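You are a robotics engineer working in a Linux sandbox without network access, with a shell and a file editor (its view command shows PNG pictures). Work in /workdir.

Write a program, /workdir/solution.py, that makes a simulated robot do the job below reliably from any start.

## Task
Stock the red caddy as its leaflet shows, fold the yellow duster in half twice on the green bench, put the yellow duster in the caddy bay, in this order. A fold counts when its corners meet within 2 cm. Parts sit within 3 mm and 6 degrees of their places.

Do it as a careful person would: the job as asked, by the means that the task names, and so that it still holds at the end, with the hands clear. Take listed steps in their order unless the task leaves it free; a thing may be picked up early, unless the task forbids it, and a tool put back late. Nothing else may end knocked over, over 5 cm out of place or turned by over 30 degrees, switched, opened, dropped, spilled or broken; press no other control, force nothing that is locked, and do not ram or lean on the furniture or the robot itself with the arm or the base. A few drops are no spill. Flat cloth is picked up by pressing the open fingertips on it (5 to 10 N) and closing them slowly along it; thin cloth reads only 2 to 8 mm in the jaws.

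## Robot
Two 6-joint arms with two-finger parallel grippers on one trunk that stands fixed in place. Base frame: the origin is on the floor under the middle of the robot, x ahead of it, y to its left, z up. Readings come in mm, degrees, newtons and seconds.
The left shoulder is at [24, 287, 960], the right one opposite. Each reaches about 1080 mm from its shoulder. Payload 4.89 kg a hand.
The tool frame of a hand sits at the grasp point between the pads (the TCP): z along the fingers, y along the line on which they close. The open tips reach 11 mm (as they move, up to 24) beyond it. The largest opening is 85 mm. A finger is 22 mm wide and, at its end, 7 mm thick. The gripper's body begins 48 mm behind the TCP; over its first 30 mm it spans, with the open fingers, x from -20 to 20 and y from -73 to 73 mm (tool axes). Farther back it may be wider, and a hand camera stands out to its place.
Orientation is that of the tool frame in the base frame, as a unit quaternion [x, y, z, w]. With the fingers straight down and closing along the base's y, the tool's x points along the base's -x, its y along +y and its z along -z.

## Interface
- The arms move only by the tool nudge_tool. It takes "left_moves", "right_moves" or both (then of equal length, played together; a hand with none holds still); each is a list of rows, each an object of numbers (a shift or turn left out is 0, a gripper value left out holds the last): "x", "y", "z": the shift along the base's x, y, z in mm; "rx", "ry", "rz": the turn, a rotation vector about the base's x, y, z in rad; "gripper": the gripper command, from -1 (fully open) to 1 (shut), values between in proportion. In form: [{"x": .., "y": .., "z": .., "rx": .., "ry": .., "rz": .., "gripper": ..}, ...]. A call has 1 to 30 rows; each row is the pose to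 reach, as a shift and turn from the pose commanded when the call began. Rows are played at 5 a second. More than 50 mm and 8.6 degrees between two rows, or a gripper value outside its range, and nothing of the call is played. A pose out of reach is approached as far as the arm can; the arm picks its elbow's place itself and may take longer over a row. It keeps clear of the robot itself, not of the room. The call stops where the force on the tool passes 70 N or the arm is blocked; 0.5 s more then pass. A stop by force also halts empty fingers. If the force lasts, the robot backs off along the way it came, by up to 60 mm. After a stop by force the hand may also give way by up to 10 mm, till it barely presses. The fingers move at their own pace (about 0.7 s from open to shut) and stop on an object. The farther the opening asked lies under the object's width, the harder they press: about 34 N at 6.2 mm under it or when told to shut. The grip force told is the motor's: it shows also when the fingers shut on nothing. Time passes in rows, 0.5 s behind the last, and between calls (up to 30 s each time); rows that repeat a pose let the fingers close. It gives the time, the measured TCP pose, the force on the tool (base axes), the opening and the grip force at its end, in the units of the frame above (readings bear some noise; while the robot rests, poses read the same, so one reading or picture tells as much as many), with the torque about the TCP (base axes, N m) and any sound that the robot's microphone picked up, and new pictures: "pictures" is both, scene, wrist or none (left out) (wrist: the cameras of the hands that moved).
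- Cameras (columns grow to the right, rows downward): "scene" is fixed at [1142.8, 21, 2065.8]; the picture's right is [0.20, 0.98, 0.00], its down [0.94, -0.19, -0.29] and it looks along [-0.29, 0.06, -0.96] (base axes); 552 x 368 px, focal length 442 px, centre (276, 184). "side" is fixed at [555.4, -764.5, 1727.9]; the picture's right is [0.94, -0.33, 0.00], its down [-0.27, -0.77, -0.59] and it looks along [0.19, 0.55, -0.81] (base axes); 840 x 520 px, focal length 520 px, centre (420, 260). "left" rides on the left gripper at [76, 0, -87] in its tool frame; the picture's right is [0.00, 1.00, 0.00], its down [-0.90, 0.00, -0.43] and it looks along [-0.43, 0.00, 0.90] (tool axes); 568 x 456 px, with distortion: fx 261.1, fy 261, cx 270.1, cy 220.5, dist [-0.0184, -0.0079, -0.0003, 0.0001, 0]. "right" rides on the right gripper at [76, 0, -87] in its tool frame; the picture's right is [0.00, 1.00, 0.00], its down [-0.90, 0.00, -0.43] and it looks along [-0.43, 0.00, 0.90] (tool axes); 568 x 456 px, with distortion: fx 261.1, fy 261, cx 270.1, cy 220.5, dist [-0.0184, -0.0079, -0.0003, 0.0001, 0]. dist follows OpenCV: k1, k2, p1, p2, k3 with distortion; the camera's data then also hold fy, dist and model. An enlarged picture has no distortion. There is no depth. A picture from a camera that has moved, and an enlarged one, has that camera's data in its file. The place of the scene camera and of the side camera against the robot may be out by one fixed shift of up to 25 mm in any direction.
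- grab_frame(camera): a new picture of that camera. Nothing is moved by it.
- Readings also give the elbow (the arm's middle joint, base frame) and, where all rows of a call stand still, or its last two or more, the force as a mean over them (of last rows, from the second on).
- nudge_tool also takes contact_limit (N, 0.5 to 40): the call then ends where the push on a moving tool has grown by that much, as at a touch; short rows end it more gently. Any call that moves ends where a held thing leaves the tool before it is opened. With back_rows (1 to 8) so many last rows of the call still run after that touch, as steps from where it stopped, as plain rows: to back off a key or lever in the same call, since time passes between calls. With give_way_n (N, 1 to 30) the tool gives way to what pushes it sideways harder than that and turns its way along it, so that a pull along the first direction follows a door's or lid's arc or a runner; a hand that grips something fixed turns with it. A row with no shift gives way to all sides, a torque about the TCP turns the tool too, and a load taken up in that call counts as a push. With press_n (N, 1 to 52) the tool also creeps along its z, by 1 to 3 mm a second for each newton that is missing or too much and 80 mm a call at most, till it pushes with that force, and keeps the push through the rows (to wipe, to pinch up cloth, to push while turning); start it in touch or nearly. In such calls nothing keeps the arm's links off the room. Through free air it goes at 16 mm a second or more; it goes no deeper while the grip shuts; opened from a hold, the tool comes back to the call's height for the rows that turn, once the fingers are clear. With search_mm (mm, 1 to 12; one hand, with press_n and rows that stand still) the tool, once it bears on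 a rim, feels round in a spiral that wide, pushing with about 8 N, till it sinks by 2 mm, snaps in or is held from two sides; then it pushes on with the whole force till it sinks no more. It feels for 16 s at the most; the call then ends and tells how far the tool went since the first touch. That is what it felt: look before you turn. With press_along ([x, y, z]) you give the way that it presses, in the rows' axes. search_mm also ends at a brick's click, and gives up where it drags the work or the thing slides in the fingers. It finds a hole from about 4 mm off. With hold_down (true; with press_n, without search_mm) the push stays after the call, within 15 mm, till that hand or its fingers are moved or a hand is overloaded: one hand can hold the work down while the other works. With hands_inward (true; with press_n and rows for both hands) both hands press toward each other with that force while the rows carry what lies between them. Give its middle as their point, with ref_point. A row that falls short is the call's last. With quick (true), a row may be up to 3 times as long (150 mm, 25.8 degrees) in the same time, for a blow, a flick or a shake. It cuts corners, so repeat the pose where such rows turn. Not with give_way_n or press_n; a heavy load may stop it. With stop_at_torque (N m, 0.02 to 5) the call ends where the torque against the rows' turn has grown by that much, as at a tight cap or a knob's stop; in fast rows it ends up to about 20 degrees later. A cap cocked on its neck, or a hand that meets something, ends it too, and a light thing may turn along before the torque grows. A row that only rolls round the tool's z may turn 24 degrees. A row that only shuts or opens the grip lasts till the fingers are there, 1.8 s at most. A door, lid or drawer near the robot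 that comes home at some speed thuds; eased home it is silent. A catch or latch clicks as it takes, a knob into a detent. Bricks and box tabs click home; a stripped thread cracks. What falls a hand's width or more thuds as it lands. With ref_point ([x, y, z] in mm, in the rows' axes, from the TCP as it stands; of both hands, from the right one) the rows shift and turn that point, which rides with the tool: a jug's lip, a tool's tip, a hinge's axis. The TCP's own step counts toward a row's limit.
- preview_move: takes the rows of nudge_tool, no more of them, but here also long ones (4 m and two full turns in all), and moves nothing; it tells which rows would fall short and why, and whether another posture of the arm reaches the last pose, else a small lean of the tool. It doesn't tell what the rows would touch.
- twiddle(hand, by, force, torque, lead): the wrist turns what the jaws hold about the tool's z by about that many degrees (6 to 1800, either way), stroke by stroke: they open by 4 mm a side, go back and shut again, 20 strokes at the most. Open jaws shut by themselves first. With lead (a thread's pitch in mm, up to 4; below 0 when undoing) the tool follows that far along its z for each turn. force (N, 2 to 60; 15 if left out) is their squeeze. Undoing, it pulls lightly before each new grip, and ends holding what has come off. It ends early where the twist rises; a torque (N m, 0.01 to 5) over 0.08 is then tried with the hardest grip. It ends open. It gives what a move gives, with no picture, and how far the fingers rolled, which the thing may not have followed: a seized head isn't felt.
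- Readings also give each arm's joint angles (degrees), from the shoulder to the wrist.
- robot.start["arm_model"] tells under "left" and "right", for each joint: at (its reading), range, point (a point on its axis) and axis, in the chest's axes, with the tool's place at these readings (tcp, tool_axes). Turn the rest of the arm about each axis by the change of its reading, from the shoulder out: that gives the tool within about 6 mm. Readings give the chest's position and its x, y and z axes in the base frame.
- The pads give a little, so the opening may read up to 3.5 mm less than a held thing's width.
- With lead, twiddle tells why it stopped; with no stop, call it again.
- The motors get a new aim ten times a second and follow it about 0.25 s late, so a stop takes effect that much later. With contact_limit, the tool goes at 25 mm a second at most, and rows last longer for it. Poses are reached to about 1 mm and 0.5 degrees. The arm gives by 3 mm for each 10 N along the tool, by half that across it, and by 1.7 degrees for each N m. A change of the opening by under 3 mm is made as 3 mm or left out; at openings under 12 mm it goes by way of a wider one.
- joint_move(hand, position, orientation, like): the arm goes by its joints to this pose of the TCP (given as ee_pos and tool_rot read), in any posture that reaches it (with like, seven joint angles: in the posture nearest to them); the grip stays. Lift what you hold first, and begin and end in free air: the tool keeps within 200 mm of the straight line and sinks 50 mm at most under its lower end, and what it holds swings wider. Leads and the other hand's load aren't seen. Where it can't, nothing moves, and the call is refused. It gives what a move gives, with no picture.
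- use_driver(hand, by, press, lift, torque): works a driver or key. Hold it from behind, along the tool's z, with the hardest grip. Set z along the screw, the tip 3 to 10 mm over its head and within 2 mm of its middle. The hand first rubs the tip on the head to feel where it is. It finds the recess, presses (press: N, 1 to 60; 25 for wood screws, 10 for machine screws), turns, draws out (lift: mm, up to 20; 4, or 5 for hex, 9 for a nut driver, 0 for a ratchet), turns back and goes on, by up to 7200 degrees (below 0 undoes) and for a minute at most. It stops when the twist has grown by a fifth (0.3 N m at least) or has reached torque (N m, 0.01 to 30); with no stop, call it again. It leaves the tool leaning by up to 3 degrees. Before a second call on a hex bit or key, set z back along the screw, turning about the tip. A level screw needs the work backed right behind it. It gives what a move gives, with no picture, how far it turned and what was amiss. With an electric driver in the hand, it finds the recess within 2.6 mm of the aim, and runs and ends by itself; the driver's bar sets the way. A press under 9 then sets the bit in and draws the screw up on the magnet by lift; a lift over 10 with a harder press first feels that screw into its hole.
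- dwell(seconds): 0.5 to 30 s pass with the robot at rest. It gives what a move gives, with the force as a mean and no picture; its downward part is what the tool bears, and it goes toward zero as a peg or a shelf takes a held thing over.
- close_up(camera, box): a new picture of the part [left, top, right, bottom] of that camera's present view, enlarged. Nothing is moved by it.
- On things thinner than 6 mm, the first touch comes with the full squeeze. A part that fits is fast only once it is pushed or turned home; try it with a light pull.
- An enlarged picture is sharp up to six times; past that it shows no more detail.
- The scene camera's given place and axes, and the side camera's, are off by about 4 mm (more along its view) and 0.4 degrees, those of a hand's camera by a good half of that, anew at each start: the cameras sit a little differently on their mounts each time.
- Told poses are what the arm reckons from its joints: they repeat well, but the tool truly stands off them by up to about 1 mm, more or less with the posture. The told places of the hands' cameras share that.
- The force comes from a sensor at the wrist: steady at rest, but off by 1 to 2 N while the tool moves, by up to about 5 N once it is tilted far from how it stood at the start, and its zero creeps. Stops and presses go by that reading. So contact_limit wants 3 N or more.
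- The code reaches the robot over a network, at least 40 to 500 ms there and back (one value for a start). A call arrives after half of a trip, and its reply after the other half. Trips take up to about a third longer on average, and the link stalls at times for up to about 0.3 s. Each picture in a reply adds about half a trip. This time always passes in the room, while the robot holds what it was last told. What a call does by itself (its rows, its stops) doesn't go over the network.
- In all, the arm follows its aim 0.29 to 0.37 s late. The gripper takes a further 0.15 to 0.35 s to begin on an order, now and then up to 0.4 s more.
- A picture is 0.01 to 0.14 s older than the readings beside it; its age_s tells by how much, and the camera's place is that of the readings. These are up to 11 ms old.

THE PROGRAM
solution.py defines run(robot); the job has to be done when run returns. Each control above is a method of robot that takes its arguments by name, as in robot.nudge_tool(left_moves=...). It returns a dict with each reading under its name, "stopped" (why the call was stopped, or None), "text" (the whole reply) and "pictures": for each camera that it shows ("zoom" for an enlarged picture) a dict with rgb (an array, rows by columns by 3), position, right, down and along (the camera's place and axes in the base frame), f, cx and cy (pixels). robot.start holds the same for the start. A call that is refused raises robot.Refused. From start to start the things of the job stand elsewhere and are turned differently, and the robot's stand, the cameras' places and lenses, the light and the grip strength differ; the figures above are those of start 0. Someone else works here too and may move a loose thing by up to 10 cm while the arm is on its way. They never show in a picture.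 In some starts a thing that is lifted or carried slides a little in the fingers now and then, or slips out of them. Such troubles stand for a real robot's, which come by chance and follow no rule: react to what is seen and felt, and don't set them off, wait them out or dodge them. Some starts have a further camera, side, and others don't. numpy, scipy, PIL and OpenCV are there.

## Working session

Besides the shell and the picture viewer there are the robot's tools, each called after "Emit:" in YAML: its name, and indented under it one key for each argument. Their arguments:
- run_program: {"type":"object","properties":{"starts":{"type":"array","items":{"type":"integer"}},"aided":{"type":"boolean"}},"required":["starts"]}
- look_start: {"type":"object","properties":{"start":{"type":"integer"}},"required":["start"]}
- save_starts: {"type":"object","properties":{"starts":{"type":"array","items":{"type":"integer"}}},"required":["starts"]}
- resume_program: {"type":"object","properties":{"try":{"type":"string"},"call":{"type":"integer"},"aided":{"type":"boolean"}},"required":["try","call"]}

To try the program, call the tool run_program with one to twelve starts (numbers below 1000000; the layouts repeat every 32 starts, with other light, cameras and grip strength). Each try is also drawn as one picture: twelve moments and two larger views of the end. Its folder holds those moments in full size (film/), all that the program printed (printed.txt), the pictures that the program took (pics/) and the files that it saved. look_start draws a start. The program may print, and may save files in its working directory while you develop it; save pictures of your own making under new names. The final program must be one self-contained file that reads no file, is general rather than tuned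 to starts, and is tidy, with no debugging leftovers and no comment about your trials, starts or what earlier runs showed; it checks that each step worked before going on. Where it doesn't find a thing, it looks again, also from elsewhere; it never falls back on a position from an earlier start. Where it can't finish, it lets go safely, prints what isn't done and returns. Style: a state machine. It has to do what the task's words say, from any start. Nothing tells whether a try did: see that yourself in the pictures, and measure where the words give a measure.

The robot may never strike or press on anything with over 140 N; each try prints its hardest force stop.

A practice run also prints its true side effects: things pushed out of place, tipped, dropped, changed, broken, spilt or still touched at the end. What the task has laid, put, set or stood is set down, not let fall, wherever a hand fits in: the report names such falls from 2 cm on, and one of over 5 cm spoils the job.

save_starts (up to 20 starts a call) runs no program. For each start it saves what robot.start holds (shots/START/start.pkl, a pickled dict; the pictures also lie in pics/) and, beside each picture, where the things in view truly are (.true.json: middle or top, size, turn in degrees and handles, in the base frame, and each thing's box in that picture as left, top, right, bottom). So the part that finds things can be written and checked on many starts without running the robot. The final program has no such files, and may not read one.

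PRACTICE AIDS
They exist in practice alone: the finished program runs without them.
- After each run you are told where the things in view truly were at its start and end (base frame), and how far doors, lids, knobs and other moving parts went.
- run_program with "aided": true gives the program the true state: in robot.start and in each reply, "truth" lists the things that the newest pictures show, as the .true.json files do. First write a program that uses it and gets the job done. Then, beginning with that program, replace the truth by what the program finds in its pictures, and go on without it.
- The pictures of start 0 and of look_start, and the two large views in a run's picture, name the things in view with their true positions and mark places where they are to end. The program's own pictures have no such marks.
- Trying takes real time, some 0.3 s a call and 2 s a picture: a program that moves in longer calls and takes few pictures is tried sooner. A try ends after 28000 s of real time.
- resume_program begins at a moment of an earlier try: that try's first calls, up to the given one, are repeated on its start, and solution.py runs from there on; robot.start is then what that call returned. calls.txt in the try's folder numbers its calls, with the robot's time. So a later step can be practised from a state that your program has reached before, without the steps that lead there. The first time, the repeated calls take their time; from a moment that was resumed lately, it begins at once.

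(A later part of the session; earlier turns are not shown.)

```bash
cd /workdir && cat src/45_bottles.py src/50_cloth.py src/60_place.py src/65_states.py
```

```text
# ---------------------------------------------------------------- finding the bottles

def band_colour(bottle, height):
    return next(colour for _, top, colour in bottle.bands if height <= top)


def outline(bottle, feet, axes, eye):
    """For many stands at once, pieces of the bottle's outline: points, normals, lengths, colour."""
    offset = eye - feet
    along = (offset * axes).sum(axis=1, keepdims=True)
    out = offset - along * axes + 1e-6
    away = np.linalg.norm(out, axis=1, keepdims=True)
    frame = np.stack([out / away, np.cross(axes, out / away), axes], axis=1)
    sight = np.hypot(away, along)
    profile = np.array([(0, 0), *bottle.profile, (0, bottle_height(bottle))], float)
    faces = unit(np.diff(profile, axis=0)[:, ::-1] * [1, -1])

    def placed(radial, axial, angles):
        local = np.broadcast_arrays(radial * np.cos(angles), radial * np.sin(angles), axial)
        return np.stack(local, axis=-1) @ frame

    for (radius, height), below, over in zip(profile[1:], faces, faces[1:]):
        if below[0] * over[1] - below[1] * over[0] > 0:
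            angles = np.radians(np.arange(9.0, 360.0, 18.0))[None]
            lower, upper = (face[0] * (away * np.cos(angles) - radius) + face[1] * (along - height)
                            for face in (below, over))
            normal = unit(np.abs(upper)[..., None] * below + np.abs(lower)[..., None] * over)
            length = 0.314 * radius * np.sqrt(1 - (away / sight * np.sin(angles)) ** 2) * (lower * upper < 0)
            yield (feet[:, None] + placed(radius, height, angles), placed(normal[..., 0], normal[..., 1], angles),
                   length, band_colour(bottle, height))
    for (r0, h0), (r1, h1), face in zip(profile, profile[1:], faces):
        if h1 - h0 > 4:
            count = int((h1 - h0) / 7) + 1
            shares = np.repeat((np.arange(count) + 0.5) / count, 2)[None]
            cosine = (r0 - face[1] * (along - h0) / face[0]) / away
            angles = np.arccos(cosine.clip(-1, 1)) * np.tile([1, -1], count)
            length = (h1 - h0) / count * away / sight * (np.abs(cosine) < 1) * np.ones_like(shares)
            yield (feet[:, None] + placed(r0 + shares * (r1 - r0), h0 + shares * (h1 - h0), angles),
                   placed(face[0], face[1], angles), length, band_colour(bottle, h1))


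def match(bottle, feet, axes, views, slack):
    """How well each stand fits the views, 0 to 1: the right colour inside an edge, all around."""
    total, length = 0.0, 0.0
    for view in views:
        width = max(slack, 1.1 * np.linalg.norm(view.eye - feet.mean(axis=0)) / view.focal[0])
        for points, normals, lengths, colour in outline(bottle, feet, axes, view.eye):
            inner, outer, deep = (view.project(points + step * normals) for step in (-width, width, -width - 1.5))
            inside, outside = sample(view.rgb, inner), sample(view.rgb, outer)
            step = np.linalg.norm(inside - outside, axis=2) / (np.linalg.norm(inside + outside, axis=2) + 40)
            own = sample(view.likeness[colour], deep)
            fit = own * (1 - 0.6 * sample(view.likeness[colour], outer)) * step / (step + 0.07)
            lengths = lengths * sample(view.free, inner) * sample(view.free, outer)
            total, length = total + (fit * lengths).sum(axis=1), length + lengths.sum(axis=1)
    return total / np.maximum(length, 3.5 * bottle_radius(bottle) * len(views) ** 0.5)


def refine(bottle, stand, views, shifts, turns=(), rounds=(5.0, 3.0, 1.8, 1.0, 0.6, 0.35, 0.2)):
    """The best stand near this one, shifted along and turned about the given axes, and its match."""
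    half = bottle_height(bottle) / 2
    basis = np.array([(*shift, 0, 0, 0) for shift in shifts] + [(0, 0, 0, *(axis / half)) for axis in turns])
    count = 20 * len(basis) ** 2
    chance = np.random.default_rng(0)
    centre, axis = stand.foot + half * stand.axis, stand.axis
    for spread in rounds:
        moves = np.vstack([np.zeros(6), spread * chance.normal(size=(count, len(basis))) @ basis])
        centres, axes = centre + moves[:, :3], unit(axis + np.cross(moves[:, 3:], axis))
        best = np.argsort(-match(bottle, centres - half * axes, axes, views, 0.8 * spread))[:len(basis) + 1]
        centre, axis = centres[best].mean(axis=0), unit(axes[best].mean(axis=0))
    stand = Stand(centre - half * axis, axis)
    return stand, float(match(bottle, stand.foot[None], axis[None], views, 1.2)[0])


def best_of(stands_and_matches):
    return max(stands_and_matches, key=lambda found: found[1])


def turned_over(bottle, stand):
    """The stand with the bottle's body in the same place and its top the other way."""
    return Stand(stand.foot + bottle.bands[0][1] * stand.axis, -stand.axis)


def best_places(bottle, centres, axes, views, count):
    """The stands that match best among these, no two of them alike."""
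    feet = centres - bottle_height(bottle) / 2 * axes
    scores = np.concatenate([match(bottle, feet[k:k + 2000], axes[k:k + 2000], views, 4.0)
                             for k in range(0, len(feet), 2000)])
    chosen = []
    for _ in range(count):
        k = scores.argmax()
        chosen.append(Stand(feet[k], axes[k]))
        scores[(np.linalg.norm(centres - centres[k], axis=1) < 14) & (axes @ axes[k] > 0.85)] = -1
    return chosen


def coloured(bottle, views, centres, most):
    """The indices of the places that look most like the bottle."""
    colours = {colour for _, _, colour in bottle.bands}
    spots = centres[:, None] + 0.5 * bottle_radius(bottle) * np.vstack([np.eye(3), -np.eye(3)])
    looks = sum(mean_colour(views, colour, spots) for colour in colours - {"red"}).mean(axis=1)
    return np.argsort(-looks)[:min(most, max((looks > 0.15).sum(), 1))]


def find_standing(bottle, views, caddy, places):
    """The bottle standing upright at one of the places or near it, and its match."""
    half = bottle_height(bottle) / 2
    centres = np.column_stack([places[:, :2], caddy.ground(places) + half])
    centres = centres[coloured(bottle, views, centres, 5000)]
    stands = best_places(bottle, centres, np.tile(UP, (len(centres), 1)), views, 3)
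    return best_of(refine(bottle, stand, views, np.eye(3)[:2]) for stand in stands)


def find_fallen(bottle, views, room, places):
    """The bottle lying or leaning at one of the places or near it, and its match."""
    caddy, half, radius = room.caddy, bottle_height(bottle) / 2, bottle.profile[0][0]
    centres, axes = [], []
    for tilt in (25, 50, 70, 90):
        sin, cos = np.sin(np.radians(tilt)), np.cos(np.radians(tilt))
        spots = np.column_stack([places[:, :2], np.full(len(places), BENCH_Z + 3 + half * cos + radius * sin)])
        if tilt < 90:
            spots = spots[caddy.covers(spots, half)]
        if len(spots):
            spots = spots[coloured(bottle, views, spots, 250)]
            for heading in range(0, 360, 18):
                centres.append(spots)
                axes.append(np.tile(sin * toward(heading) + cos * UP, (len(spots), 1)))
    stands = best_places(bottle, np.vstack(centres), np.vstack(axes), views, 5)

    def refined(guess):
        found, fit = refine(bottle, guess, views, np.eye(3), across(guess.axis), (5, 4, 3, 2, 1.3, 0.8, 0.5, 0.3))
        leans_on_nothing = (0.25 < abs(found.axis[2]) < 0.99
                            and room.things.query(bottle_points(bottle, found))[0].min() > 7)
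        return found, fit * (0.7 if leans_on_nothing else 1.0)

    stand, score = best_of(map(refined, stands))
    stand, score = best_of([(stand, score), refined(turned_over(bottle, stand))])
    middle = middle_of(bottle, stand)
    resting = caddy.ground(middle) + radius
    if abs(stand.axis[2]) > 0.2 or abs(middle[2] - resting) > 5:
        return stand, score
    flat = Stand(np.append(middle[:2], resting) - half * level(stand.axis), level(stand.axis))
    return best_of([(stand, score - 0.03), refine(bottle, flat, views, np.eye(3)[:2], [UP])])


def label_sense(bottle, stand, views):
    """Above zero if the label's band is seen where this stand has it, below zero if at the other end."""
    if bottle.name not in LABEL_BANDS:
        return 1.0
    low, high, shade = LABEL_BANDS[bottle.name]
    first, second = across(stand.axis)
    angles = np.radians(np.arange(0.0, 360.0, 10.0))
    ring = np.outer(np.cos(angles), first) + np.outer(np.sin(angles), second)
    heights = np.linspace(low, high, 5)
    bands = [stand.foot + band[:, None, None] * stand.axis + bottle.profile[0][0] * ring
             for band in (heights, bottle_height(bottle) - heights)]
    total, weight = 0.0, 1e-6
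    for view in views:
        facing = [((unit(view.eye - band) * ring).sum(axis=2) - 0.3).clip(min=0) * view.shows(band) for band in bands]
        light = [np.log(sample(view.rgb, view.project(band))[..., 0] + 1) for band in bands]
        total += (np.minimum(*facing) * (light[0] - light[1])).sum()
        weight += np.minimum(*facing).sum()
    return shade * total / weight


def seat_match(bottle, views, caddy):
    """How far from its hole the part of a bottle that stands out of the rack is seen, and its match."""
    sunk = HOLE_RIM_HEIGHT - FLOOR_HEIGHT
    part = bottle._replace(profile=tuple((radius, max(height - sunk, 0.0)) for radius, height in bottle.profile),
                           bands=tuple((low - sunk, top - sunk, colour) for low, top, colour in bottle.bands))
    stand, score = refine(part, Stand(caddy.seat(bottle) + sunk * UP, UP), views, np.eye(3)[:2])
    return span(stand.foot, caddy.seat(bottle)), score


def around(point, radius, step=5.0):
    """Places on the bench around a point."""
    offsets = np.arange(-radius, radius + 0.1, step)
    places = grid(offsets, offsets, [0.0])
    return above(point, 0.0) + places[np.linalg.norm(places, axis=1) <= radius]


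# ---------------------------------------------------------------- seeing and holding the duster

DUSTER_SIZE, FOLDED_SIZE = 296.0, 146.0
CLOTH_HEIGHT = 3.0

# A hem held by both hands: its middle on the bench, the heading square to it, the fingertips'
# height, and their lean (below zero they point along the heading).
Hem = namedtuple("Hem", "middle heading height lean")


def yellow_outline(views, centre, radius, step, height=CLOTH_HEIGHT):
    """The outline of the largest yellow patch around a place, and which of its points are in view."""
    offsets = np.arange(-radius, radius + 0.1, step)
    points = grid(centre[0] + offsets, centre[1] + offsets, [BENCH_Z + height]).reshape(len(offsets), -1, 3)
    patch = cv2.morphologyEx(np.uint8(mean_colour(views, "yellow", points) > 0.4), cv2.MORPH_OPEN, np.ones((2, 2)))
    outlines = cv2.findContours(patch, cv2.RETR_EXTERNAL, cv2.CHAIN_APPROX_NONE)[0]
    if not outlines:
        return np.zeros((0, 3)), np.zeros(0, bool)
    columns, rows = max(outlines, key=cv2.contourArea)[:, 0].T
    shown = ndimage.minimum_filter(sum(view.shows(points) for view in views), 7, mode="constant") > 0.9
    return points[rows, columns], shown[rows, columns]


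def outermost(outline_points, direction):
    reach = outline_points @ direction
    return above(outline_points[reach > reach.max() - 1.0].mean(axis=0), 0.0)


def find_corner(view, guess, direction, radius):
    """The duster's corner near the guess that points in this direction, or None."""
    points, shown = yellow_outline([view], guess, radius, 1.0)
    if len(points) < 100 or not shown[(points @ direction).argmax()]:
        return None
    return outermost(points, direction)


class Sheet:
    """The duster as seen from above: its corners, its sides and how often it looks folded."""

    def __init__(self, outline_points):
        self.outline = outline_points
        flat = np.float32(outline_points[:, :2])
        ahead = toward((cv2.minAreaRect(flat)[2] + 45) % 90 - 45)
        left = left_of(ahead)
        self.corners = np.array([outermost(outline_points, unit(a * ahead + b * left))
                                 for a, b in ((-1, 1), (-1, -1), (1, -1), (1, 1))])
        self.near_left, self.near_right, self.far_right, self.far_left = self.corners
        self.middle = self.corners.mean(axis=0)
        lengthwise = (self.far_left + self.far_right - self.near_left - self.near_right) / 2
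        crosswise = (self.far_left + self.near_left - self.far_right - self.near_right) / 2
        self.length, self.width = np.linalg.norm(lengthwise), np.linalg.norm(crosswise)
        self.heading = heading_of(lengthwise - left_of(crosswise))
        self.area = cv2.contourArea(flat)

    def folds(self):
        """0, 1 or 2 by its size; None if it lies in no such shape."""
        sides = (self.length, self.width)
        whole = sum(abs(side - DUSTER_SIZE) < 35 for side in sides)
        halved = sum(abs(side - FOLDED_SIZE) < 25 for side in sides)
        return halved if whole + halved == 2 and abs(self.area / (self.length * self.width) - 1) < 0.2 else None


def tips_at(tip, rot, opening=0.0):
    return Pose(tip - tip_reach(opening) * rot[:, 2], rot)


def leaned(side, tip, rot, axis=None):
    """The fingertips at this place, the hand leaned about the axis as far as the arm's reach asks."""
    outward = left_of(level(tip - SHOULDER[side]))
    axis = outward if axis is None else axis * np.sign(axis @ outward)
    for lean in range(0, 46, 2):
        pose = tips_at(tip, turn(axis, -lean) @ rot)
        if posture(side, pose).stretch < 800:
            break
    return pose


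def holding(hem, width):
    """Both hands on the ends of a hem, their cameras outward; close together, the wrists lean apart."""
    left = left_of(toward(hem.heading))
    return {side: leaned(side, above(hem.middle + sign * width / 2 * left, hem.height),
                         turn(left, hem.lean) @ tool_axes(sign * left, -9.0 if width < 200 else 0.0))
            for side, sign in zip(SIDES, (1, -1))}


def hem_paths(hems, width, steps=1):
    """The two hands' paths through these places of a hem."""
    places = hems[:1] + [Hem(*(a + (b - a) * (k + 1) / steps for a, b in zip(first, second)))
                         for first, second in zip(hems, hems[1:]) for k in range(steps)]
    return {side: [holding(hem, width)[side] for hem in places] for side in SIDES}


# ---------------------------------------------------------------- what the robot knows of its place

PARKED = {"left": Pose(np.array([480.0, 520.0, 1050.0]), tool_axes(toward(180), 0)),
          "right": Pose(np.array([440.0, -560.0, 1050.0]), tool_axes(toward(180), 0))}
SAFE_Z = BENCH_Z + 135


class Workplace:
    """The robot at its bench, and where the things were last seen."""

    def __init__(self, robot):
        self.rig = Rig(robot)
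        self.fixed_cameras = [camera for camera in robot.start["pictures"] if camera not in SIDES]
        self.mounts = {side: np.zeros(6) for side in SIDES}
        self.caddy = self.bench = None
        self.stands = {}

    def room(self, without=None):
        return Room(self.caddy, self.bench,
                    {bottle: stand for bottle, stand in self.stands.items() if bottle != without})

    def park(self, sides=SIDES):
        goals = {side: PARKED[side] for side in sides
                 if np.linalg.norm(self.rig.pose(side).pos - PARKED[side].pos) > 20}
        if goals:
            self.rig.travel(goals, SAFE_Z)

    def go_alone(self, side, pose, opening=WIDEST_OPENING):
        """Take one empty hand somewhere, with the other one out of its way."""
        self.park([other for other in SIDES if other != side])
        self.rig.travel({side: pose}, SAFE_Z, opening)

    def rise(self, sides, height):
        """Lift the hands straight up until their fingertips are this high over the bench."""
        for _ in range(3):
            poses = {side: self.rig.pose(side) for side in sides}
            if not self.rig.move({side: [shifted(pose, max(BENCH_Z + height - lowest_point(pose, 0.0), 0.0) * UP)]
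                                  for side, pose in poses.items()}, pace=25.0):
                return
        raise Setback("a hand cannot be lifted")

    def look(self, side):
        return View(self.rig.picture(side), self.rig.pose(side), self.rig.opening(side), self.mounts[side])

    def look_from(self, side, target, distance, heading, tilt):
        self.go_alone(side, viewpoint(self.room(), side, target, distance, heading, tilt))
        return self.look(side)

    def overview(self):
        """The fixed cameras' views, with the arms drawn back."""
        self.park()
        return [View(self.rig.picture(camera)) for camera in self.fixed_cameras]


class State(Enum):
    FIND_CADDY = auto()
    SURVEY = auto()
    CHOOSE_BOTTLE = auto()
    HOVER = auto()
    GRASP = auto()
    CARRY = auto()
    LOWER = auto()
    RELEASE = auto()
    LET_GO = auto()
    SEARCH_NEARBY = auto()
    SEARCH_BENCH = auto()
    INSPECT_RACK = auto()
    FIND_DUSTER = auto()
    PINCH_CORNERS = auto()
    FOLD_SIDEWAYS = auto()
    ALIGN = auto()
    FOLD_AWAY = auto()
    STOW = auto()
    INSPECT_BAY = auto()
    DROP_CLOTH = auto()
    FINISH = auto()
```

```bash
cd /workdir && cat src/70_stock.py
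```

```text
# ---------------------------------------------------------------- the states that stock the caddy

# Views of the caddy and what stands around it: the target in its axes, distance, heading and tilt.
SURVEY_VIEWS = (((-58, -89, 0), 406, -80, 25), ((-82, 89, 0), 406, 100, 25),
                ((94, 34, 0), 274, 45, 25), ((-70, 0, 0), 330, 180, 25))
LEFT_HAND_VIEWS = (((40, -20, 0), 330, -80, 25), ((60, 60, 0), 300, -20, 25))
SEEN, SURE = 0.2, 0.3
MOST_GRASPS = 8


def offset_between(bottle, a, b):
    """How far either end of the bottle lies from one stand to the other."""
    top = bottle_height(bottle) * (a.axis - b.axis)
    return max(np.linalg.norm(a.foot - b.foot), np.linalg.norm(a.foot - b.foot + top))


def carried_along(pose, old, new):
    """The pose that is to the new stand what this one is to the old."""
    spin = Rotation.from_rotvec(np.cross(old.axis, new.axis)).as_matrix()
    return Pose(new.foot + spin @ (pose.pos - old.foot), spin @ pose.rot)


class Stocking:
    """Takes the bottles to their holes, one after the other."""

    def __init__(self, place):
        self.place, self.rig = place, place.rig
        self.seated, self.grasps, self.searches = set(), Counter(), Counter()
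        self.bottle = self.plan = self.held = self.last_place = None

    # ---- helpers

    def survey_views(self, side, layout):
        caddy = self.place.caddy
        return [self.place.look_from(side, caddy.to_base(target), distance, caddy.place[2] + heading, tilt)
                for target, distance, heading, tilt in layout]

    def views_around(self, target):
        side = "right" if target[1] < self.place.caddy.origin[1] + 300 else "left"
        outward = heading_of(target - SHOULDER[side])
        views = [self.place.look_from(side, above(target, 20.0), 280.0, outward + heading, 40)
                 for heading in (-95, 0, 90)]
        self.follow_caddy(views, side)
        return views

    def free_places(self, bottle, centre, radius):
        """The places around the centre that are on the bench and not taken by another bottle."""
        places = around(centre, radius)
        places = places[(self.place.bench.depth(places) > 0)
                        & (self.place.caddy.to_local(places)[:, 0] < CADDY_FAR + 40)]
        for other, stand in self.place.stands.items():
            if other != bottle:
                places = places[np.linalg.norm((places - stand.foot)[:, :2], axis=1) > bottle_radius(other) + 5]
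        return places

    def sight(self, bottle, views, centre, radius, fallen=False):
        """The bottle's stand around the centre as these views show it (or None), and its match."""
        places = self.free_places(bottle, centre, radius)
        if not len(places):
            return None, 0.0
        found = [find_standing(bottle, views, self.place.caddy, places)]
        if fallen:
            stand, score = find_fallen(bottle, views, self.place.room(without=bottle), places)
            found.append((stand, 0.9 * score * (not upright(stand))))
        stand, score = best_of(found)
        return (stand, score) if score > SEEN else (None, 0.0)

    def follow(self, bottle, view):
        """The bottle's stand in a close view: where it was last, or where it was moved to."""
        last = self.place.stands[bottle]
        stand, score = refine(bottle, last, [view], np.eye(3)[:2], [] if upright(last) else [UP])
        if score > SURE or not upright(last):
            return stand if score > SEEN else None
        return self.sight(bottle, [view], last.foot, 120.0)[0]

    def in_seat(self, bottle, views, least=SEEN):
        offset, score = seat_match(bottle, views, self.place.caddy)
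        return score > least and offset < 5

    def follow_caddy(self, views, side):
        """Take note if these views show that the caddy was pushed or moved."""
        place = self.place
        starts = [place.caddy, search_caddy(views) or place.caddy]
        (near, _, near_share), (far, _, far_share) = (fit_caddy(views, start, place.mounts[side], 10.0, 0.05)
                                                      for start in starts)
        caddy, share = (far, far_share) if far_share > near_share + 0.1 else (near, near_share)
        if share > 0.45 and max(span(caddy.seat(bottle), place.caddy.seat(bottle)) for bottle in BOTTLES) > 2:
            place.caddy = caddy
            place.stands.update({bottle: Stand(caddy.seat(bottle), UP) for bottle in self.seated})

    def holds(self):
        """Whether the jaws are still shut on the bottle's body."""
        width = 2 * radius_at(self.bottle, self.plan.grasp.height)
        return abs(self.rig.opening(self.plan.side) - width) < 4 and self.rig.squeezes(self.plan.side)

    def make_plan(self):
        bottle, stand = self.bottle, self.place.stands[self.bottle]
        room = self.place.room(without=bottle)
        spare = [goal for goal in spare_stands(room, bottle) if not upright(stand) or span(goal.foot, stand.foot) > 40]
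        if upright(stand):
            goal_sets = [[Stand(self.place.caddy.seat(bottle), UP)], spare]
        else:
            goal_sets = [spare, spare_stands(room, bottle, lying=True)]
        plan = first_plan(room, bottle, stand, goal_sets)
        if plan is None:
            raise Setback(f"no hand can take the {bottle.name} where it is")
        return plan

    # ---- states

    def find_caddy(self):
        place = self.place
        caddy = search_caddy(place.overview())
        for y in (-150.0, -400.0, 100.0):
            if caddy is None:
                place.go_alone("right", Pose(np.array([680.0, y, 1100.0]), tool_axes(toward(0), 25)))
                caddy = search_caddy([place.look("right")])
        if caddy is None:
            raise Setback("the caddy is not to be seen")
        place.caddy, place.bench = caddy, Bench(caddy.to_base([-300, 0, 0]), caddy.place[2])
        return State.SURVEY

    def survey(self):
        place = self.place
        views = self.survey_views("right", SURVEY_VIEWS)
        caddy, mount, share = fit_caddy(views, search_caddy(views) or place.caddy, np.zeros(6), 20.0, 2.5)
        bench = find_bench(views, caddy)
        if share < 0.7 or bench is None:
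            raise Setback("the caddy and the bench's edge do not show clearly")
        place.caddy, place.bench, place.mounts["right"] = caddy, bench, mount
        for bottle in sorted(BOTTLES, key=lambda bottle: -bottle_radius(bottle)):
            stand, _ = self.sight(bottle, views, caddy.origin, 450.0)
            if stand:
                place.stands[bottle] = stand
        _, mount, share = fit_caddy(self.survey_views("left", LEFT_HAND_VIEWS), caddy, np.zeros(6), 0.5, 2.5)
        if share > 0.6:
            place.mounts["left"] = mount
        return State.CHOOSE_BOTTLE

    def choose_bottle(self):
        waiting = [bottle for bottle in BOTTLES if bottle not in self.seated
                   and self.grasps[bottle] < MOST_GRASPS and self.searches[bottle] < MOST_GRASPS]
        if not waiting:
            return State.INSPECT_RACK
        self.bottle = waiting[0]
        return State.HOVER if self.bottle in self.place.stands else State.SEARCH_BENCH

    def hover(self):
        """Come over the bottle, until it is seen to rest where the plan has it."""
        place, bottle = self.place, self.bottle
        self.grasps[bottle] += 1
        for _ in range(5):
            stand = place.stands[bottle]
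            self.last_place = middle_of(bottle, stand)
            self.plan = plan = self.make_plan()
            lift = bottle_points(bottle, stand)[:, 2].max() + 40 - plan.pick.pos[2]
            place.go_alone(plan.side, shifted(plan.pick, lift * UP), 2 * bottle_radius(bottle) + plan.grasp.slack)
            seen = self.follow(bottle, place.look(plan.side))
            if seen is None:
                return State.SEARCH_NEARBY
            place.stands[bottle] = seen
            if offset_between(bottle, seen, stand) < (4 if upright(stand) else 7):
                self.plan = plan._replace(pick=carried_along(plan.pick, stand, seen))
                return State.GRASP
        raise Setback(f"the {bottle.name} does not stay in its place")

    def grasp(self):
        place, bottle, plan = self.place, self.bottle, self.plan
        stand, width = place.stands[bottle], 2 * bottle_radius(bottle)
        self.rig.reach({plan.side: [plan.pick]}, pace=20.0, contact_limit=6)
        seen = self.follow(bottle, place.look(plan.side))
        if seen is None or span(middle_of(bottle, seen), middle_of(bottle, stand)) > 7:
            raise Setback(f"the {bottle.name} is not between the fingers")
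        seen = seen if upright(stand) else stand
        self.rig.settle(plan.side, carried_along(plan.pick, stand, seen))
        self.rig.grip([plan.side], [width + 8, width + 2, width - 3, 0, 0, 0])
        if not self.holds():
            raise Setback(f"the jaws did not shut on the {bottle.name}")
        hand = self.rig.pose(plan.side)
        self.held = Stand((seen.foot - hand.pos) @ hand.rot, seen.axis @ hand.rot)
        return State.CARRY

    def carry(self):
        plan = self.plan
        route = carry_route(self.place.room(without=self.bottle), plan.side, self.bottle, self.held,
                            self.rig.pose(plan.side), plan.place)
        self.rig.reach({plan.side: route}, pace=25.0, rest=1)
        self.rig.settle(plan.side, route[-1])
        if not self.holds():
            raise Setback(f"the {self.bottle.name} has slipped")
        return State.LOWER

    def lower(self):
        """Let the bottle down until it touches; on the rim of its hole, feel for the way in."""
        plan, rig = self.plan, self.rig
        bottom = shifted(plan.place, -4 * UP)

        def is_down():
            return self.holds() and rig.pose(plan.side).pos[2] < plan.place.pos[2] + 12

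        rig.move({plan.side: [bottom]}, pace=4.0, contact_limit=6)
        if self.holds() and not is_down():
            rig.grip([plan.side], [None] * 3, press_n=8, press_along=[0, 0, -1], search_mm=4)
        if not is_down():
            raise Setback(f"the {self.bottle.name} did not go down to its place")
        return State.RELEASE

    def release(self):
        place, bottle, plan = self.place, self.bottle, self.plan
        self.rig.grip([plan.side], [2 * bottle_radius(bottle) + RELEASE_SLACK] * 3)
        place.rise([plan.side], bottle_height(bottle) + 25)
        place.stands[bottle], self.last_place = plan.goal, middle_of(bottle, plan.goal)
        if span(plan.goal.foot, place.caddy.seat(bottle)) > 1:
            return State.CHOOSE_BOTTLE
        views = [place.look(plan.side)]
        self.follow_caddy(views, plan.side)
        if not self.in_seat(bottle, views):
            return State.SEARCH_NEARBY
        self.seated.add(bottle)
        return State.CHOOSE_BOTTLE

    def let_go(self):
        """Set down on a clear spot what the jaws still hold, open them and draw the hand up."""
        place, bottle, side = self.place, self.bottle, self.plan.side
        hand = self.rig.pose(side)
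        if self.rig.squeezes(side) and self.rig.opening(side) > 3:
            spots = [stand.foot for stand in spare_stands(place.room(without=bottle), bottle)]
            spot = min(spots, key=lambda spot: span(spot, hand.pos), default=hand.pos)
            self.rig.move({side: [shifted(hand, 32 * UP)]}, pace=15.0)
            self.rig.move({side: [Pose(above(spot, hand.pos[2] + 32 - BENCH_Z), hand.rot)]}, pace=15.0, contact_limit=5)
            over = self.rig.pose(side)
            drop = lowest_point(over, 0.0) - BENCH_Z - FLOOR_HEIGHT - 2
            self.rig.move({side: [shifted(over, -drop * UP)]}, pace=4.0, contact_limit=5)
        self.last_place = self.rig.pose(side).pos
        self.rig.grip([side], [2 * bottle_radius(bottle) + 12] * 4)
        place.rise([side], SAFE_Z - BENCH_Z)
        return State.SEARCH_NEARBY

    def search_nearby(self):
        """Look from three sides at the place where the bottle was last."""
        place, bottle = self.place, self.bottle
        self.searches[bottle] += 1
        views = self.views_around(self.last_place)
        stand, score = self.sight(bottle, views, self.last_place, 150.0, fallen=True)
        if self.in_seat(bottle, views, max(SEEN, 0.9 * score)):
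            place.stands[bottle] = Stand(place.caddy.seat(bottle), UP)
            self.seated.add(bottle)
            return State.CHOOSE_BOTTLE
        if stand is None:
            return State.SEARCH_BENCH
        wrong_way = label_sense(bottle, stand, views) < (-0.15 if stand.axis[2] > 0.5 else 0.0)
        place.stands[bottle] = turned_over(bottle, stand) if wrong_way else stand
        return State.CHOOSE_BOTTLE

    def search_bench(self):
        place, bottle = self.place, self.bottle
        self.searches[bottle] += 1
        place.stands.pop(bottle, None)
        views = self.survey_views("right", SURVEY_VIEWS)
        views.append(place.look_from("left", place.caddy.to_base([0, 380, 0]), 420.0, 100, 15))
        stand, _ = self.sight(bottle, views, place.caddy.origin, 600.0, fallen=True)
        if stand is None:
            raise Setback(f"the {bottle.name} is not to be seen")
        self.last_place = middle_of(bottle, stand)
        return State.SEARCH_NEARBY

    def inspect_rack(self):
        views = self.survey_views("right", (((HOLE_ROW, 0, 40), 260, 0, 40),))
        self.follow_caddy(views, "right")
        for bottle in BOTTLES:
            seat = self.place.caddy.seat(bottle)
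            if (bottle in self.seated and not self.in_seat(bottle, views)
                    and not self.in_seat(bottle, self.views_around(seat))):
                self.seated.remove(bottle)
                self.bottle, self.last_place = bottle, seat
                return State.SEARCH_NEARBY
        return State.FIND_DUSTER
```

```bash
cd /workdir && cat src/75_fold.py src/80_job.py; cat exp/dbg.py exp/stop.py exp/watch.py exp/resume.py
```

```text
# ---------------------------------------------------------------- the states that fold and stow the duster

DOWN = [0.0, 0.0, -1.0]
PINCH_OPENING, PINCH_FORCE = 42.0, 7.0
SHOVE_FORCE, SHOVE_INSET = 8.0, 78.0
PINCH_INSET = (16.0, 13.0)  # from the hem that is lifted, and from the side hems
WIDE_HOLD, NARROW_HOLD = 269.0, 114.0
LAYING_HEADING = -84.0
OVERHANG = 15.0  # over the bench's edge: enough to take hold of, too little to droop
TIP_CLEARANCE, FACE_LEAN = 2.0, -60.0
LANDING = 23.0


class Folding:
    """Folds the duster sideways, then away from the robot, and lays it in the bay.

    Open, it is pinched up by two corners. Folded, it is pushed over the bench's edge
    and taken there by its faces, so that all layers are held.
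    """

    def __init__(self, place):
        self.place, self.rig = place, place.rig
        self.sheet = self.last_place = None
        self.loose_corner = None  # the heading, from its middle, of the corner where the hems meet
        self.folds, self.shoves, self.flat_length, self.stowed = 0, 0, 0.0, False

    # ---- helpers

    def carry(self, hems, width, steps=1, **options):
        self.rig.reach(hem_paths(hems, width, steps), **options)

    def check_hold(self):
        for side in SIDES:
            if self.rig.opening(side) < 0.8:
                raise Setback(f"the {side} hand does not hold the duster")

    def corner(self, side, guess, direction, radius):
        found = find_corner(self.place.look(side), guess, unit(direction), radius)
        if found is None:
            raise Setback(f"the {side} hand's camera does not show the duster's corner")
        return found

    def look_at_sheet(self, target, distance, height=CLOTH_HEIGHT):
        """The duster as the left hand sees it from above; the hand follows until all of it shows."""
        for heading in (100, 100, 60, 140):
            view = self.place.look_from("left", target, distance, heading, 15)
            points, shown = yellow_outline([view], target, 420.0, 1.5, height)
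            if len(points) < 150:
                return None
            if shown.all():
                return Sheet(points)
            target, distance = above(points.mean(axis=0), 0.0), max(distance, 420.0)
        return None

    def shove(self, start, goal, angle):
        """Press the open left hand on the duster, turn it by the angle and take it to the goal."""
        rig, opening = self.rig, 80.0
        first = 180.0 - angle / 2

        def pressing(point, heading, height):
            return tips_at(above(point, height), tool_axes(toward(heading), 0), opening)

        self.place.go_alone("left", pressing(start, first, 60.0), opening)
        rig.reach({"left": [pressing(start, first, 18.0)]})
        rig.grip(["left"], [opening] * 7, press_n=SHOVE_FORCE)
        height = rig.pose("left").pos[2] - tip_reach(opening) - BENCH_Z
        if height > 12:
            raise Setback("the fingertips did not come down on the duster")
        path = [pressing(start, first + share * angle, height) for share in (0.5, 1.0)]
        rig.move({"left": path + [pressing(goal, first + angle, height)]}, pace=8.0, rest=1, press_n=SHOVE_FORCE)
        self.place.rise(["left"], 60.0)

    def take_by_faces(self):
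        """Shut both hands on the hem that stands out over the edge; gives the place between them."""
        bench, rig = self.place.bench, self.rig
        hold = bench.at_depth((self.sheet.near_left + self.sheet.near_right) / 2, -TIP_CLEARANCE)

        def hem(back, height, lean):
            return Hem(hold - back * bench.inward, bench.heading, height, lean)

        rig.travel(holding(hem(20, 100, -30), NARROW_HOLD), SAFE_Z, 56.0)
        self.carry([hem(25, 50, -35), hem(55, 45, FACE_LEAN), hem(55, 3, FACE_LEAN)], NARROW_HOLD)
        self.carry([hem(0, 3, FACE_LEAN)], NARROW_HOLD, pace=20.0, rest=1)
        rig.grip(SIDES, [45, 35, 25, 15, 5, 0, 0, 0])
        self.check_hold()
        return hold

    # ---- states

    def find_duster(self):
        place = self.place
        sheet = self.last_place is not None and self.look_at_sheet(self.last_place, 420.0 - 50 * self.folds)
        if not sheet:
            points, _ = yellow_outline(place.overview(), place.caddy.to_base([0, 300, 0]), 600.0, 4.0)
            targets = [points.mean(axis=0)] if len(points) > 60 else []
            for target in targets + list(place.caddy.to_base([[0, 400, 0], [0, 650, 0], [0, 150, 0]])):
                sheet = sheet or self.look_at_sheet(target, 420.0)
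        if not sheet:
            raise Setback("the duster is not to be seen")
        self.sheet, self.last_place = sheet, sheet.middle
        if sheet.folds() is None:
            raise Setback("the duster does not lie flat and square")
        self.folds = sheet.folds()
        return State.PINCH_CORNERS if self.folds == 0 else State.ALIGN

    def pinch_corners(self):
        sheet, rig = self.sheet, self.rig
        ahead = level(sheet.far_left + sheet.far_right - sheet.near_left - sheet.near_right)
        outward = {"left": left_of(ahead), "right": -left_of(ahead)}
        corners = {"left": sheet.near_left, "right": sheet.near_right}
        hems = {"left": level(sheet.far_left - sheet.near_left), "right": level(sheet.far_right - sheet.near_right)}

        def over(side, height):
            spot = corners[side] + PINCH_INSET[0] * hems[side] - PINCH_INSET[1] * outward[side]
            return leaned(side, above(spot, height), tool_axes(outward[side], 0), ahead)

        rig.travel({side: over(side, 70.0) for side in SIDES}, SAFE_Z, PINCH_OPENING)
        for side in SIDES:
            seen = find_corner(self.place.look(side), corners[side], unit(outward[side] - ahead), 45.0)
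            if seen is None or span(seen, corners[side]) > 12:
                raise Setback("the duster has moved")
            corners[side] = seen
        rig.reach({side: [over(side, 40.0), over(side, 16.0)] for side in SIDES})
        rig.grip(SIDES, [PINCH_OPENING] * 7, press_n=PINCH_FORCE, press_along=DOWN)
        rig.grip(SIDES, [*np.linspace(PINCH_OPENING, 0, 10), 0, 0], press_n=PINCH_FORCE, press_along=DOWN)
        self.check_hold()
        return State.FOLD_SIDEWAYS

    def fold_sideways(self):
        """Hang the duster up, lay half of it down toward the caddy and bring the held hem back."""
        place, rig, bench = self.place, self.rig, self.place.bench
        left, right = (rig.pose(side).pos + tip_reach(0) * rig.pose(side).rot[:, 2] for side in SIDES)
        start, heading = above((left + right) / 2, 0.0), heading_of(left_of(right - left))
        beside = max(place.caddy.to_base([0, CADDY_HALF_WIDTH, 0])[1] + 35, 80.0) + FOLDED_SIZE
        free = bench.at_depth(np.array([0.0, beside, BENCH_Z]), DUSTER_SIZE / 2 + 18)
        laying = bench.heading + LAYING_HEADING
        ends = [free + sign * DUSTER_SIZE / 2 * left_of(toward(laying)) for sign in (1, -1)]

        def hem(distance, height):
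            return Hem(free + distance * toward(laying), laying, height, 0.0)

        self.carry([Hem(start, heading, 25.0, 0.0)], span(left, right), pace=12.0)
        self.carry([Hem(start, heading, 50.0, 0.0)], WIDE_HOLD, pace=12.0)
        self.check_hold()
        self.carry([Hem(start, heading, 50.0, 0.0), Hem(start + 60 * toward(heading), heading, 290.0, 0.0),
                    hem(0, 290.0)], WIDE_HOLD, 4, pace=25.0, rest=4)
        self.check_hold()
        self.last_place = free + FOLDED_SIZE / 2 * toward(laying)
        self.carry([hem(0, 290.0), hem(15, 258.0), hem(152, 120.0)], WIDE_HOLD, 3, pace=15.0)
        for leg in (((125, 120.0), (88, 98.0), (52, 52.0)), ((LANDING, 14.0),)):
            side_way = left_of(toward(laying))
            ends = [self.corner(side, end, sign * side_way - toward(laying), 80.0)
                    for side, end, sign in zip(SIDES, ends, (1, -1))]
            free, laying = (ends[0] + ends[1]) / 2, heading_of(left_of(ends[1] - ends[0]))
            self.check_hold()
            self.carry([hem(*place_on_leg) for place_on_leg in leg], WIDE_HOLD, pace=12.0)
        rig.grip(SIDES, [10, 20, 30, 40, 40])
        place.rise(SIDES, 80.0)
        self.folds, self.loose_corner = 1, None
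        return State.FIND_DUSTER

    def align(self):
        """Turn and push the folded duster until the hem to be held stands out over the bench's edge."""
        sheet, bench = self.sheet, self.place.bench
        angle = (bench.heading - sheet.heading + 45) % 90 - 45
        if self.folds == 1:
            angle += 90 * (sheet.width > sheet.length)
        elif self.loose_corner is not None:
            angle += 90 * round(((bench.heading + 135 - self.loose_corner - angle + 180) % 360 - 180) / 90)
        spin = turn(UP, angle)
        turned = (sheet.corners - sheet.middle) @ spin.T
        near_hem = turned[np.argsort(turned @ bench.inward)[:2]].mean(axis=0)
        half_length = np.linalg.norm(near_hem)
        if bench.depth(sheet.corners).min() > 5:
            self.flat_length = 2 * half_length
        drooping = max(self.flat_length - 2 * half_length - 5, 0.0)
        overhang = drooping - bench.depth(sheet.middle + near_hem)
        if abs(angle) < 3 and abs(overhang - OVERHANG) < 2 + self.shoves / 2:
            self.shoves = 0
            return State.FOLD_AWAY if self.folds == 1 else State.STOW
        spot = sheet.middle + (near_hem + SHOVE_INSET * bench.inward) @ spin
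        goal = bench.at_depth(spot, SHOVE_INSET + drooping - OVERHANG)
        self.shove(spot, goal, angle)
        self.shoves += 1
        self.last_place = goal + (half_length - SHOVE_INSET) * bench.inward
        if self.loose_corner is not None:
            self.loose_corner += angle
        return State.FIND_DUSTER

    def fold_away(self):
        """Take the near hem over to the far one."""
        sheet, bench, rig = self.sheet, self.place.bench, self.rig
        hold = self.take_by_faces()
        grip_depth = (hold - sheet.near_left) @ bench.inward
        far_hem = hold + sheet.far_left - sheet.near_left
        far_corner = sheet.far_left - 105 * bench.inward

        def hem(place, distance, height, lean):
            return Hem(place + distance * bench.inward, bench.heading, height, lean)

        self.carry([hem(hold, 0, 3, FACE_LEAN), hem(hold, -10, 60, -45), hem(hold, -60, 110, -25),
                    hem(hold, -5, 150, -10)], NARROW_HOLD, 3, pace=15.0)
        for leg in (((-150, 145, -5), (-95, 115, 0), (-60, 66, 5)), ((-9 - grip_depth, 20, 12),)):
            self.check_hold()
            far_corner = self.corner("left", far_corner, bench.inward + bench.left, 70.0)
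            far_hem = bench.at_depth(far_hem, bench.depth(far_corner))
            self.carry([hem(far_hem, *place) for place in leg], NARROW_HOLD, pace=12.0)
        rig.grip(SIDES, [12, 20, 30, 30])
        self.carry([hem(far_hem, 10 - grip_depth, 24, 10)], NARROW_HOLD, pace=8.0)
        self.place.rise(SIDES, 80.0)
        self.last_place = far_hem - FOLDED_SIZE / 2 * bench.inward
        self.folds, self.loose_corner = 2, bench.heading + 45
        return State.FIND_DUSTER

    def stow(self):
        """Carry the duster to the bay, let its far hem touch the floor and lay it down backward."""
        place, bench, caddy = self.place, self.place.bench, self.place.caddy
        hold = self.take_by_faces()
        hanging = FOLDED_SIZE - OVERHANG + TIP_CLEARANCE

        def in_bay(distance, height, lean=-40.0):
            return Hem(caddy.to_base([distance, 45, 0]), caddy.place[2], height, lean)

        self.carry([Hem(hold, bench.heading, 3.0, FACE_LEAN), Hem(hold, bench.heading, 60.0, -45.0),
                    Hem(hold + 40 * bench.inward, bench.heading, hanging + 70, -40.0),
                    in_bay(-30, hanging + 70), in_bay(58, hanging + 20)], NARROW_HOLD, 3, pace=20.0, rest=3)
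        self.check_hold()
        self.carry([in_bay(58, hanging + 20), in_bay(40, hanging - 15), in_bay(-20, 55.0), in_bay(-45, 24.0)],
                   NARROW_HOLD, 3, pace=12.0)
        self.rig.grip(SIDES, [12, 20, 20])
        self.carry([in_bay(-72, 44.0)], NARROW_HOLD, pace=8.0)
        self.carry([in_bay(-72, 170.0, -20.0)], NARROW_HOLD)
        self.last_place = caddy.to_base([0, 45, 0])
        return State.INSPECT_BAY

    def inspect_bay(self):
        caddy = self.place.caddy
        sheet = self.look_at_sheet(self.last_place, 320.0, FLOOR_HEIGHT + CLOTH_HEIGHT)
        if not sheet or np.any(np.abs(caddy.to_local(sheet.outline)[:, :2]) > np.add(BAY_HALF, 4)):
            raise Setback("the duster is not in the bay")
        self.stowed, self.folds = True, sheet.folds()
        return State.FINISH

    def drop_cloth(self):
        """Lower what the hands hold of the duster, open them and draw them up."""
        rig = self.rig
        if any(rig.squeezes(side) and rig.opening(side) > 0.8 for side in SIDES):
            drop = min(lowest_point(rig.pose(side), 40.0) - self.place.caddy.ground(rig.pose(side).pos)
                       for side in SIDES) - 25
            if drop > 0:
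                rig.move({side: [shifted(rig.pose(side), -drop * UP)] for side in SIDES}, pace=20.0, contact_limit=6)
        rig.grip(SIDES, [20, 40, 40, 40])
        self.place.rise(SIDES, 80.0)
        return State.FIND_DUSTER


# ---------------------------------------------------------------- the state machine

# For each state: its action, the state that follows a setback, and how often it may be entered.
Step = namedtuple("Step", "action after_setback most_visits")


def steps_of(stocking, folding):
    return {
        State.FIND_CADDY: Step(stocking.find_caddy, State.FIND_CADDY, 4),
        State.SURVEY: Step(stocking.survey, State.FIND_CADDY, 4),
        State.CHOOSE_BOTTLE: Step(stocking.choose_bottle, State.FINISH, 120),
        State.HOVER: Step(stocking.hover, State.SEARCH_NEARBY, 60),
        State.GRASP: Step(stocking.grasp, State.LET_GO, 60),
        State.CARRY: Step(stocking.carry, State.LET_GO, 60),
        State.LOWER: Step(stocking.lower, State.LET_GO, 60),
        State.RELEASE: Step(stocking.release, State.LET_GO, 60),
        State.LET_GO: Step(stocking.let_go, State.SEARCH_NEARBY, 60),
        State.SEARCH_NEARBY: Step(stocking.search_nearby, State.SEARCH_BENCH, 60),
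        State.SEARCH_BENCH: Step(stocking.search_bench, State.CHOOSE_BOTTLE, 20),
        State.INSPECT_RACK: Step(stocking.inspect_rack, State.INSPECT_RACK, 8),
        State.FIND_DUSTER: Step(folding.find_duster, State.FINISH, 40),
        State.PINCH_CORNERS: Step(folding.pinch_corners, State.DROP_CLOTH, 10),
        State.FOLD_SIDEWAYS: Step(folding.fold_sideways, State.DROP_CLOTH, 6),
        State.ALIGN: Step(folding.align, State.DROP_CLOTH, 24),
        State.FOLD_AWAY: Step(folding.fold_away, State.DROP_CLOTH, 6),
        State.STOW: Step(folding.stow, State.DROP_CLOTH, 4),
        State.INSPECT_BAY: Step(folding.inspect_bay, State.FIND_DUSTER, 4),
        State.DROP_CLOTH: Step(folding.drop_cloth, State.FIND_DUSTER, 20),
    }


def left_undone(stocking, folding):
    undone = [f"the {bottle.name} is not in its hole" for bottle in BOTTLES if bottle not in stocking.seated]
    if folding.folds != 2:
        undone.append("the duster is not folded twice")
    if not folding.stowed:
        undone.append("the duster is not in the bay")
    return undone


def run(robot):
    place = Workplace(robot)
    stocking, folding = Stocking(place), Folding(place)
    steps, visits = steps_of(stocking, folding), Counter()
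    state = State.FIND_CADDY
    while state is not State.FINISH and visits[state] < steps[state].most_visits:
        visits[state] += 1
        try:
            state = steps[state].action()
        except (Setback, robot.Refused) as setback:
            print(f"{state.name}: {setback}")
            state = steps[state].after_setback
    try:
        place.park()
    except (Setback, robot.Refused) as setback:
        print(f"The hands could not be drawn back: {setback}")
    undone = left_undone(stocking, folding)
    print("Not done: " + "; ".join(undone) + "." if undone else "The job is done.")


# ---- debugging wrapper
import json as _json, time as _time
np.set_printoptions(precision=1, suppress=True, linewidth=200)
_T={}; _LOG=[]; _S={'state':'start','trail':[]}; QUIET=globals().get('QUIET',1)
_pic=Rig.picture
def _picture(self,camera):
    p=_pic(self,camera)
    for t in self.reading.get('truth') or []: _T[t['name']]=t
    _LOG.append(dict(tag=camera+' '+_S['state'],truth=self.reading.get('truth'),clock=self.reading['clock'],mounts={s:_S['place'].mounts[s].tolist() for s in SIDES},pose={s:[self.pose(s).pos.tolist(),self.pose(s).rot.tolist(),self.opening(s)] for s in SIDES}))
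    _json.dump(_LOG,open('log.json','w')); return p
Rig.picture=_picture
def _note(*a):
    open('notes.txt','a').write(' '.join(str(x) for x in a)+'\n')
_play=Rig.play
def _playw(self,steps,**k):
    st=_play(self,steps,**k)
    if (st and not (_S['state']=='LOWER' and 'as was asked' in st) and not (_S['state']=='ALIGN' and 'left the tool' in st)) or 'search_mm' in k: _note('    stop',self.reading['clock'],list(k),st and st[11:90])
    for s in steps:
        if not st and 'press_n' not in k and np.linalg.norm(self.pose(s).pos-steps[s][-1][0].pos)>8: _note('  !! short',s,self.pose(s).pos,steps[s][-1][0].pos,len(steps[s]),self.reading["text"][-420:].replace('\n',' / '))
    return st
Rig.play=_playw
def _cloth():
    t=_T.get('yellow duster')
    if not t: return ''
    c=np.array(t['own_corners']); D=lambda i,j: round(float(np.linalg.norm(c[i]-c[j])))
    return ' '.join('%d,%d,%d'%(p[0],p[1],p[2]-740) for p in c)+' top %d | %d %d | %d %d %d %d'%(t['top_z']-740,D(0,3),D(1,2),D(0,1),D(2,3),D(0,2),D(1,3))
_fc=find_corner
def find_corner(view,guess,direction,radius):
    r=_fc(view,guess,direction,radius); t=_T.get('yellow duster')
    if t:
        c=np.array(t['own_corners']); _note('    corner',r if r is None else r[:2],'guess',guess[:2],'err',None if r is None else (r-c[np.argmin(np.linalg.norm(c-r,axis=1))])[:2],_cloth(),[_S['place'].rig.opening(s) for s in SIDES])
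    return r
def _ser(o):
    if isinstance(o,np.ndarray): return 'np.array(%r)'%o.round(5).tolist()
    if isinstance(o,Bottle): return 'BOTTLES[%d]'%[b.name for b in BOTTLES].index(o.name)
    if isinstance(o,tuple) and hasattr(o,'_fields'): return '%s(%s)'%(type(o).__name__,','.join(map(_ser,o)))
    if isinstance(o,Caddy): return 'Caddy(*%r)'%o.place.tolist()
    if isinstance(o,Bench): return 'Bench(%r,%r)'%(o.point.tolist(),float(o.heading))
    if isinstance(o,Sheet): return 'Sheet(%s)'%_ser(o.outline.round(1))
    if isinstance(o,dict): return ('Counter({%s})' if isinstance(o,Counter) else '{%s}')%','.join(_ser(k)+':'+_ser(v) for k,v in o.items())
    if isinstance(o,set): return 'set([%s])'%','.join(map(_ser,o))
    if isinstance(o,(list,tuple)): return '[%s]'%','.join(map(_ser,o))
    return repr(o.item() if isinstance(o,np.generic) else o)
_ls=label_sense
def label_sense(b,st,v):
    r=_ls(b,st,v); _note('    label',b.name,round(r,2)); return r
_steps=steps_of
def steps_of(stocking,folding):
    place=stocking.place; rig=place.rig; _S['place']=place
    for t in rig.reading.get('truth') or []: _T[t['name']]=t
    _LOG.append(dict(tag='start',truth=rig.reading.get('truth') or []))
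    S=_steps(stocking,folding)
    def wrap(st,f):
        def g():
            open('states.txt','a').write('%s\t%s\t%s\n'%(st.name,rig.reading['clock'],_ser([{k:v for k,v in vars(o).items() if k not in ('rig','place')} for o in (place,stocking,folding)])))
            c0=place.caddy; _S['state']=st.name; t0=_time.time(); n=None
            try:
                n=f(); return n
            except Exception as e:
                _note('  !!',type(e).__name__,e); raise
            finally:
                b=stocking.bottle; x=''
                if place.caddy is not c0 and st.value>2: _note('  !! caddy now',place.caddy.place)
                if st.value<=12 and b and st not in (State.CHOOSE_BOTTLE,State.INSPECT_RACK):
                    x=b.name[:5]; p=stocking.plan
                    if b in place.stands and b.name in _T: x+=' err %s tilt %s axis %s'%(middle_of(b,place.stands[b])-_T[b.name]['centre'],_T[b.name].get('tilt'),place.stands[b].axis.round(2).tolist())
                    if p and st==State.HOVER: x+=' %s %s score %.1f'%(p.side,tuple(p.grasp),p.score)
                    if st==State.STOW: x+=''
                    if p and st in (State.GRASP,State.CARRY,State.LOWER,State.LET_GO): x+=' w %.1f off %s F %s'%(rig.opening(p.side),rig.pose(p.side).pos-p.place.pos,rig.reading[p.side+'_force'])
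                if st==State.SURVEY and place.bench: x='caddy %s bench %s %.1f mounts %s %s '%(place.caddy.place,place.bench.point[0],place.bench.heading,place.mounts['right'],place.mounts['left'])+' '.join('%s %.1f'%(b.name[:3],span(s.foot,_T[b.name]['centre']) if b.name in _T else -1) for b,s in place.stands.items())
                if st in (State.FIND_DUSTER,State.INSPECT_BAY) and folding.sheet:
                    s=folding.sheet; x='%s hd %.1f %.0f x %.0f fill %.2f || %s'%(' '.join('%.0f,%.0f'%tuple(p[:2]) for p in s.corners),s.heading,s.length,s.width,s.area/s.length/s.width,_cloth())
                if st!=State.CHOOSE_BOTTLE: _note('%4.0f %3.0fs %d %s'%(rig.reading['clock'],_time.time()-t0,len(_LOG),st.name),x)
        return g
    S={k:v._replace(action=wrap(k,v.action)) for k,v in S.items()}
    if rig.reading['clock']>0.5:
        key=min(RESUME,key=lambda k:abs(k[0]-rig.reading['clock'])); name,vals=RESUME[key]; _note('resumed',key,name,rig.reading['clock'])
        for o,v in zip((place,stocking,folding),vals): vars(o).update(v)
        first=S[State.FIND_CADDY]; S[State.FIND_CADDY]=first._replace(action=lambda:(S.__setitem__(State.FIND_CADDY,first),State[name])[1])
    if 'hook' in globals(): hook(S,stocking,folding,place)
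    return S
_tf=Folding.take_by_faces
def _take(self):
    r=_tf(self); _note('    faces',[self.rig.opening(s) for s in SIDES]); return r
Folding.take_by_faces=_take

def hook(S,stocking,folding,place):
    S[State.GRASP]=S[State.GRASP]._replace(most_visits=0); S[State.SEARCH_NEARBY]=S[State.SEARCH_NEARBY]._replace(most_visits=0)

def hook(S,stocking,folding,place):
    carry=Folding.carry; grip=Rig.grip
    def snap(tag):
        place.rig.picture('left'); _note('    snap',tag,_cloth(),[place.rig.opening(s) for s in SIDES],place.rig.pose('left').pos+24*place.rig.pose('left').rot[:,2]-[0,0,740])
    def c(self,*a,**k):
        carry(self,*a,**k)
        if _S['state']=='STOW': snap('carry')
    def g(self,*a,**k):
        r=grip(self,*a,**k)
        if _S['state']=='STOW': snap('grip')
        return r
    Folding.carry=c; Rig.grip=g

RESUME={
(194.2,'038_start48'):('HOVER',[{'fixed_cameras':['scene','side'],'mounts':{'left':np.array([-1.66287, 0.59924, 2.23627, -0.12916, 0.13567, 0.05328]),'right':np.array([0.67372, -0.20123, 0.59985, 0.09684, -0.13757, -0.20556])},'caddy':Caddy(*[821.84272153485, -140.2491008289717, 0.17704487766109292]),'bench':Bench([594.0, 0.0, 740.0],0.0),'stands':{BOTTLES[2]:Stand(np.array([659.14768, -140.91022, 740.0]),np.array([0.0, 0.0, 1.0])),BOTTLES[4]:Stand(np.array([659.25759, 86.20917, 740.0]),np.array([0.0, 0.0, 1.0])),BOTTLES[0]:Stand(np.array([962.65889, -15.81338, 743.8]),np.array([0.0, 0.0, 1.0])),BOTTLES[5]:Stand(np.array([730.35659, 65.48082, 740.0]),np.array([0.0, 0.0, 1.0])),BOTTLES[3]:Stand(np.array([676.30709, -274.80426, 740.0]),np.array([0.0, 0.0, 1.0])),BOTTLES[1]:Stand(np.array([962.79485, -59.81317, 743.8]),np.array([0.0, 0.0, 1.0]))}},{'seated':set([BOTTLES[1],BOTTLES[0]]),'grasps':Counter({BOTTLES[0]:1,BOTTLES[1]:2}),'searches':Counter({BOTTLES[1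]:1}),'bottle':BOTTLES[2],'plan':Plan(7.007919337078185,'right',Grasp(36,45,6.0,20.0),Pose(np.array([850.94554, -51.07883, 793.6541]),np.array([[0.65451, 0.58779, 0.47553], [0.47553, -0.80902, 0.34549], [0.58779, 0.0, -0.80902]])),Pose(np.array([962.4262, -63.32057, 793.6541]),np.array([[0.08457, 0.99452, 0.06144], [0.80459, -0.10453, 0.58457], [0.58779, 0.0, -0.80902]])),Stand(np.array([962.79485, -59.81317, 743.8]),np.array([0.0, 0.0, 1.0]))),'held':Stand(np.array([-26.64568, -1.10011, 42.08249]),np.array([0.5912, 0.00708, -0.8065])),'last_place':np.array([962.79485, -59.81317, 778.8])},{'sheet':None,'last_place':None,'loose_corner':None,'folds':0,'flat_length':0.0,'stowed':False}]),
}
```

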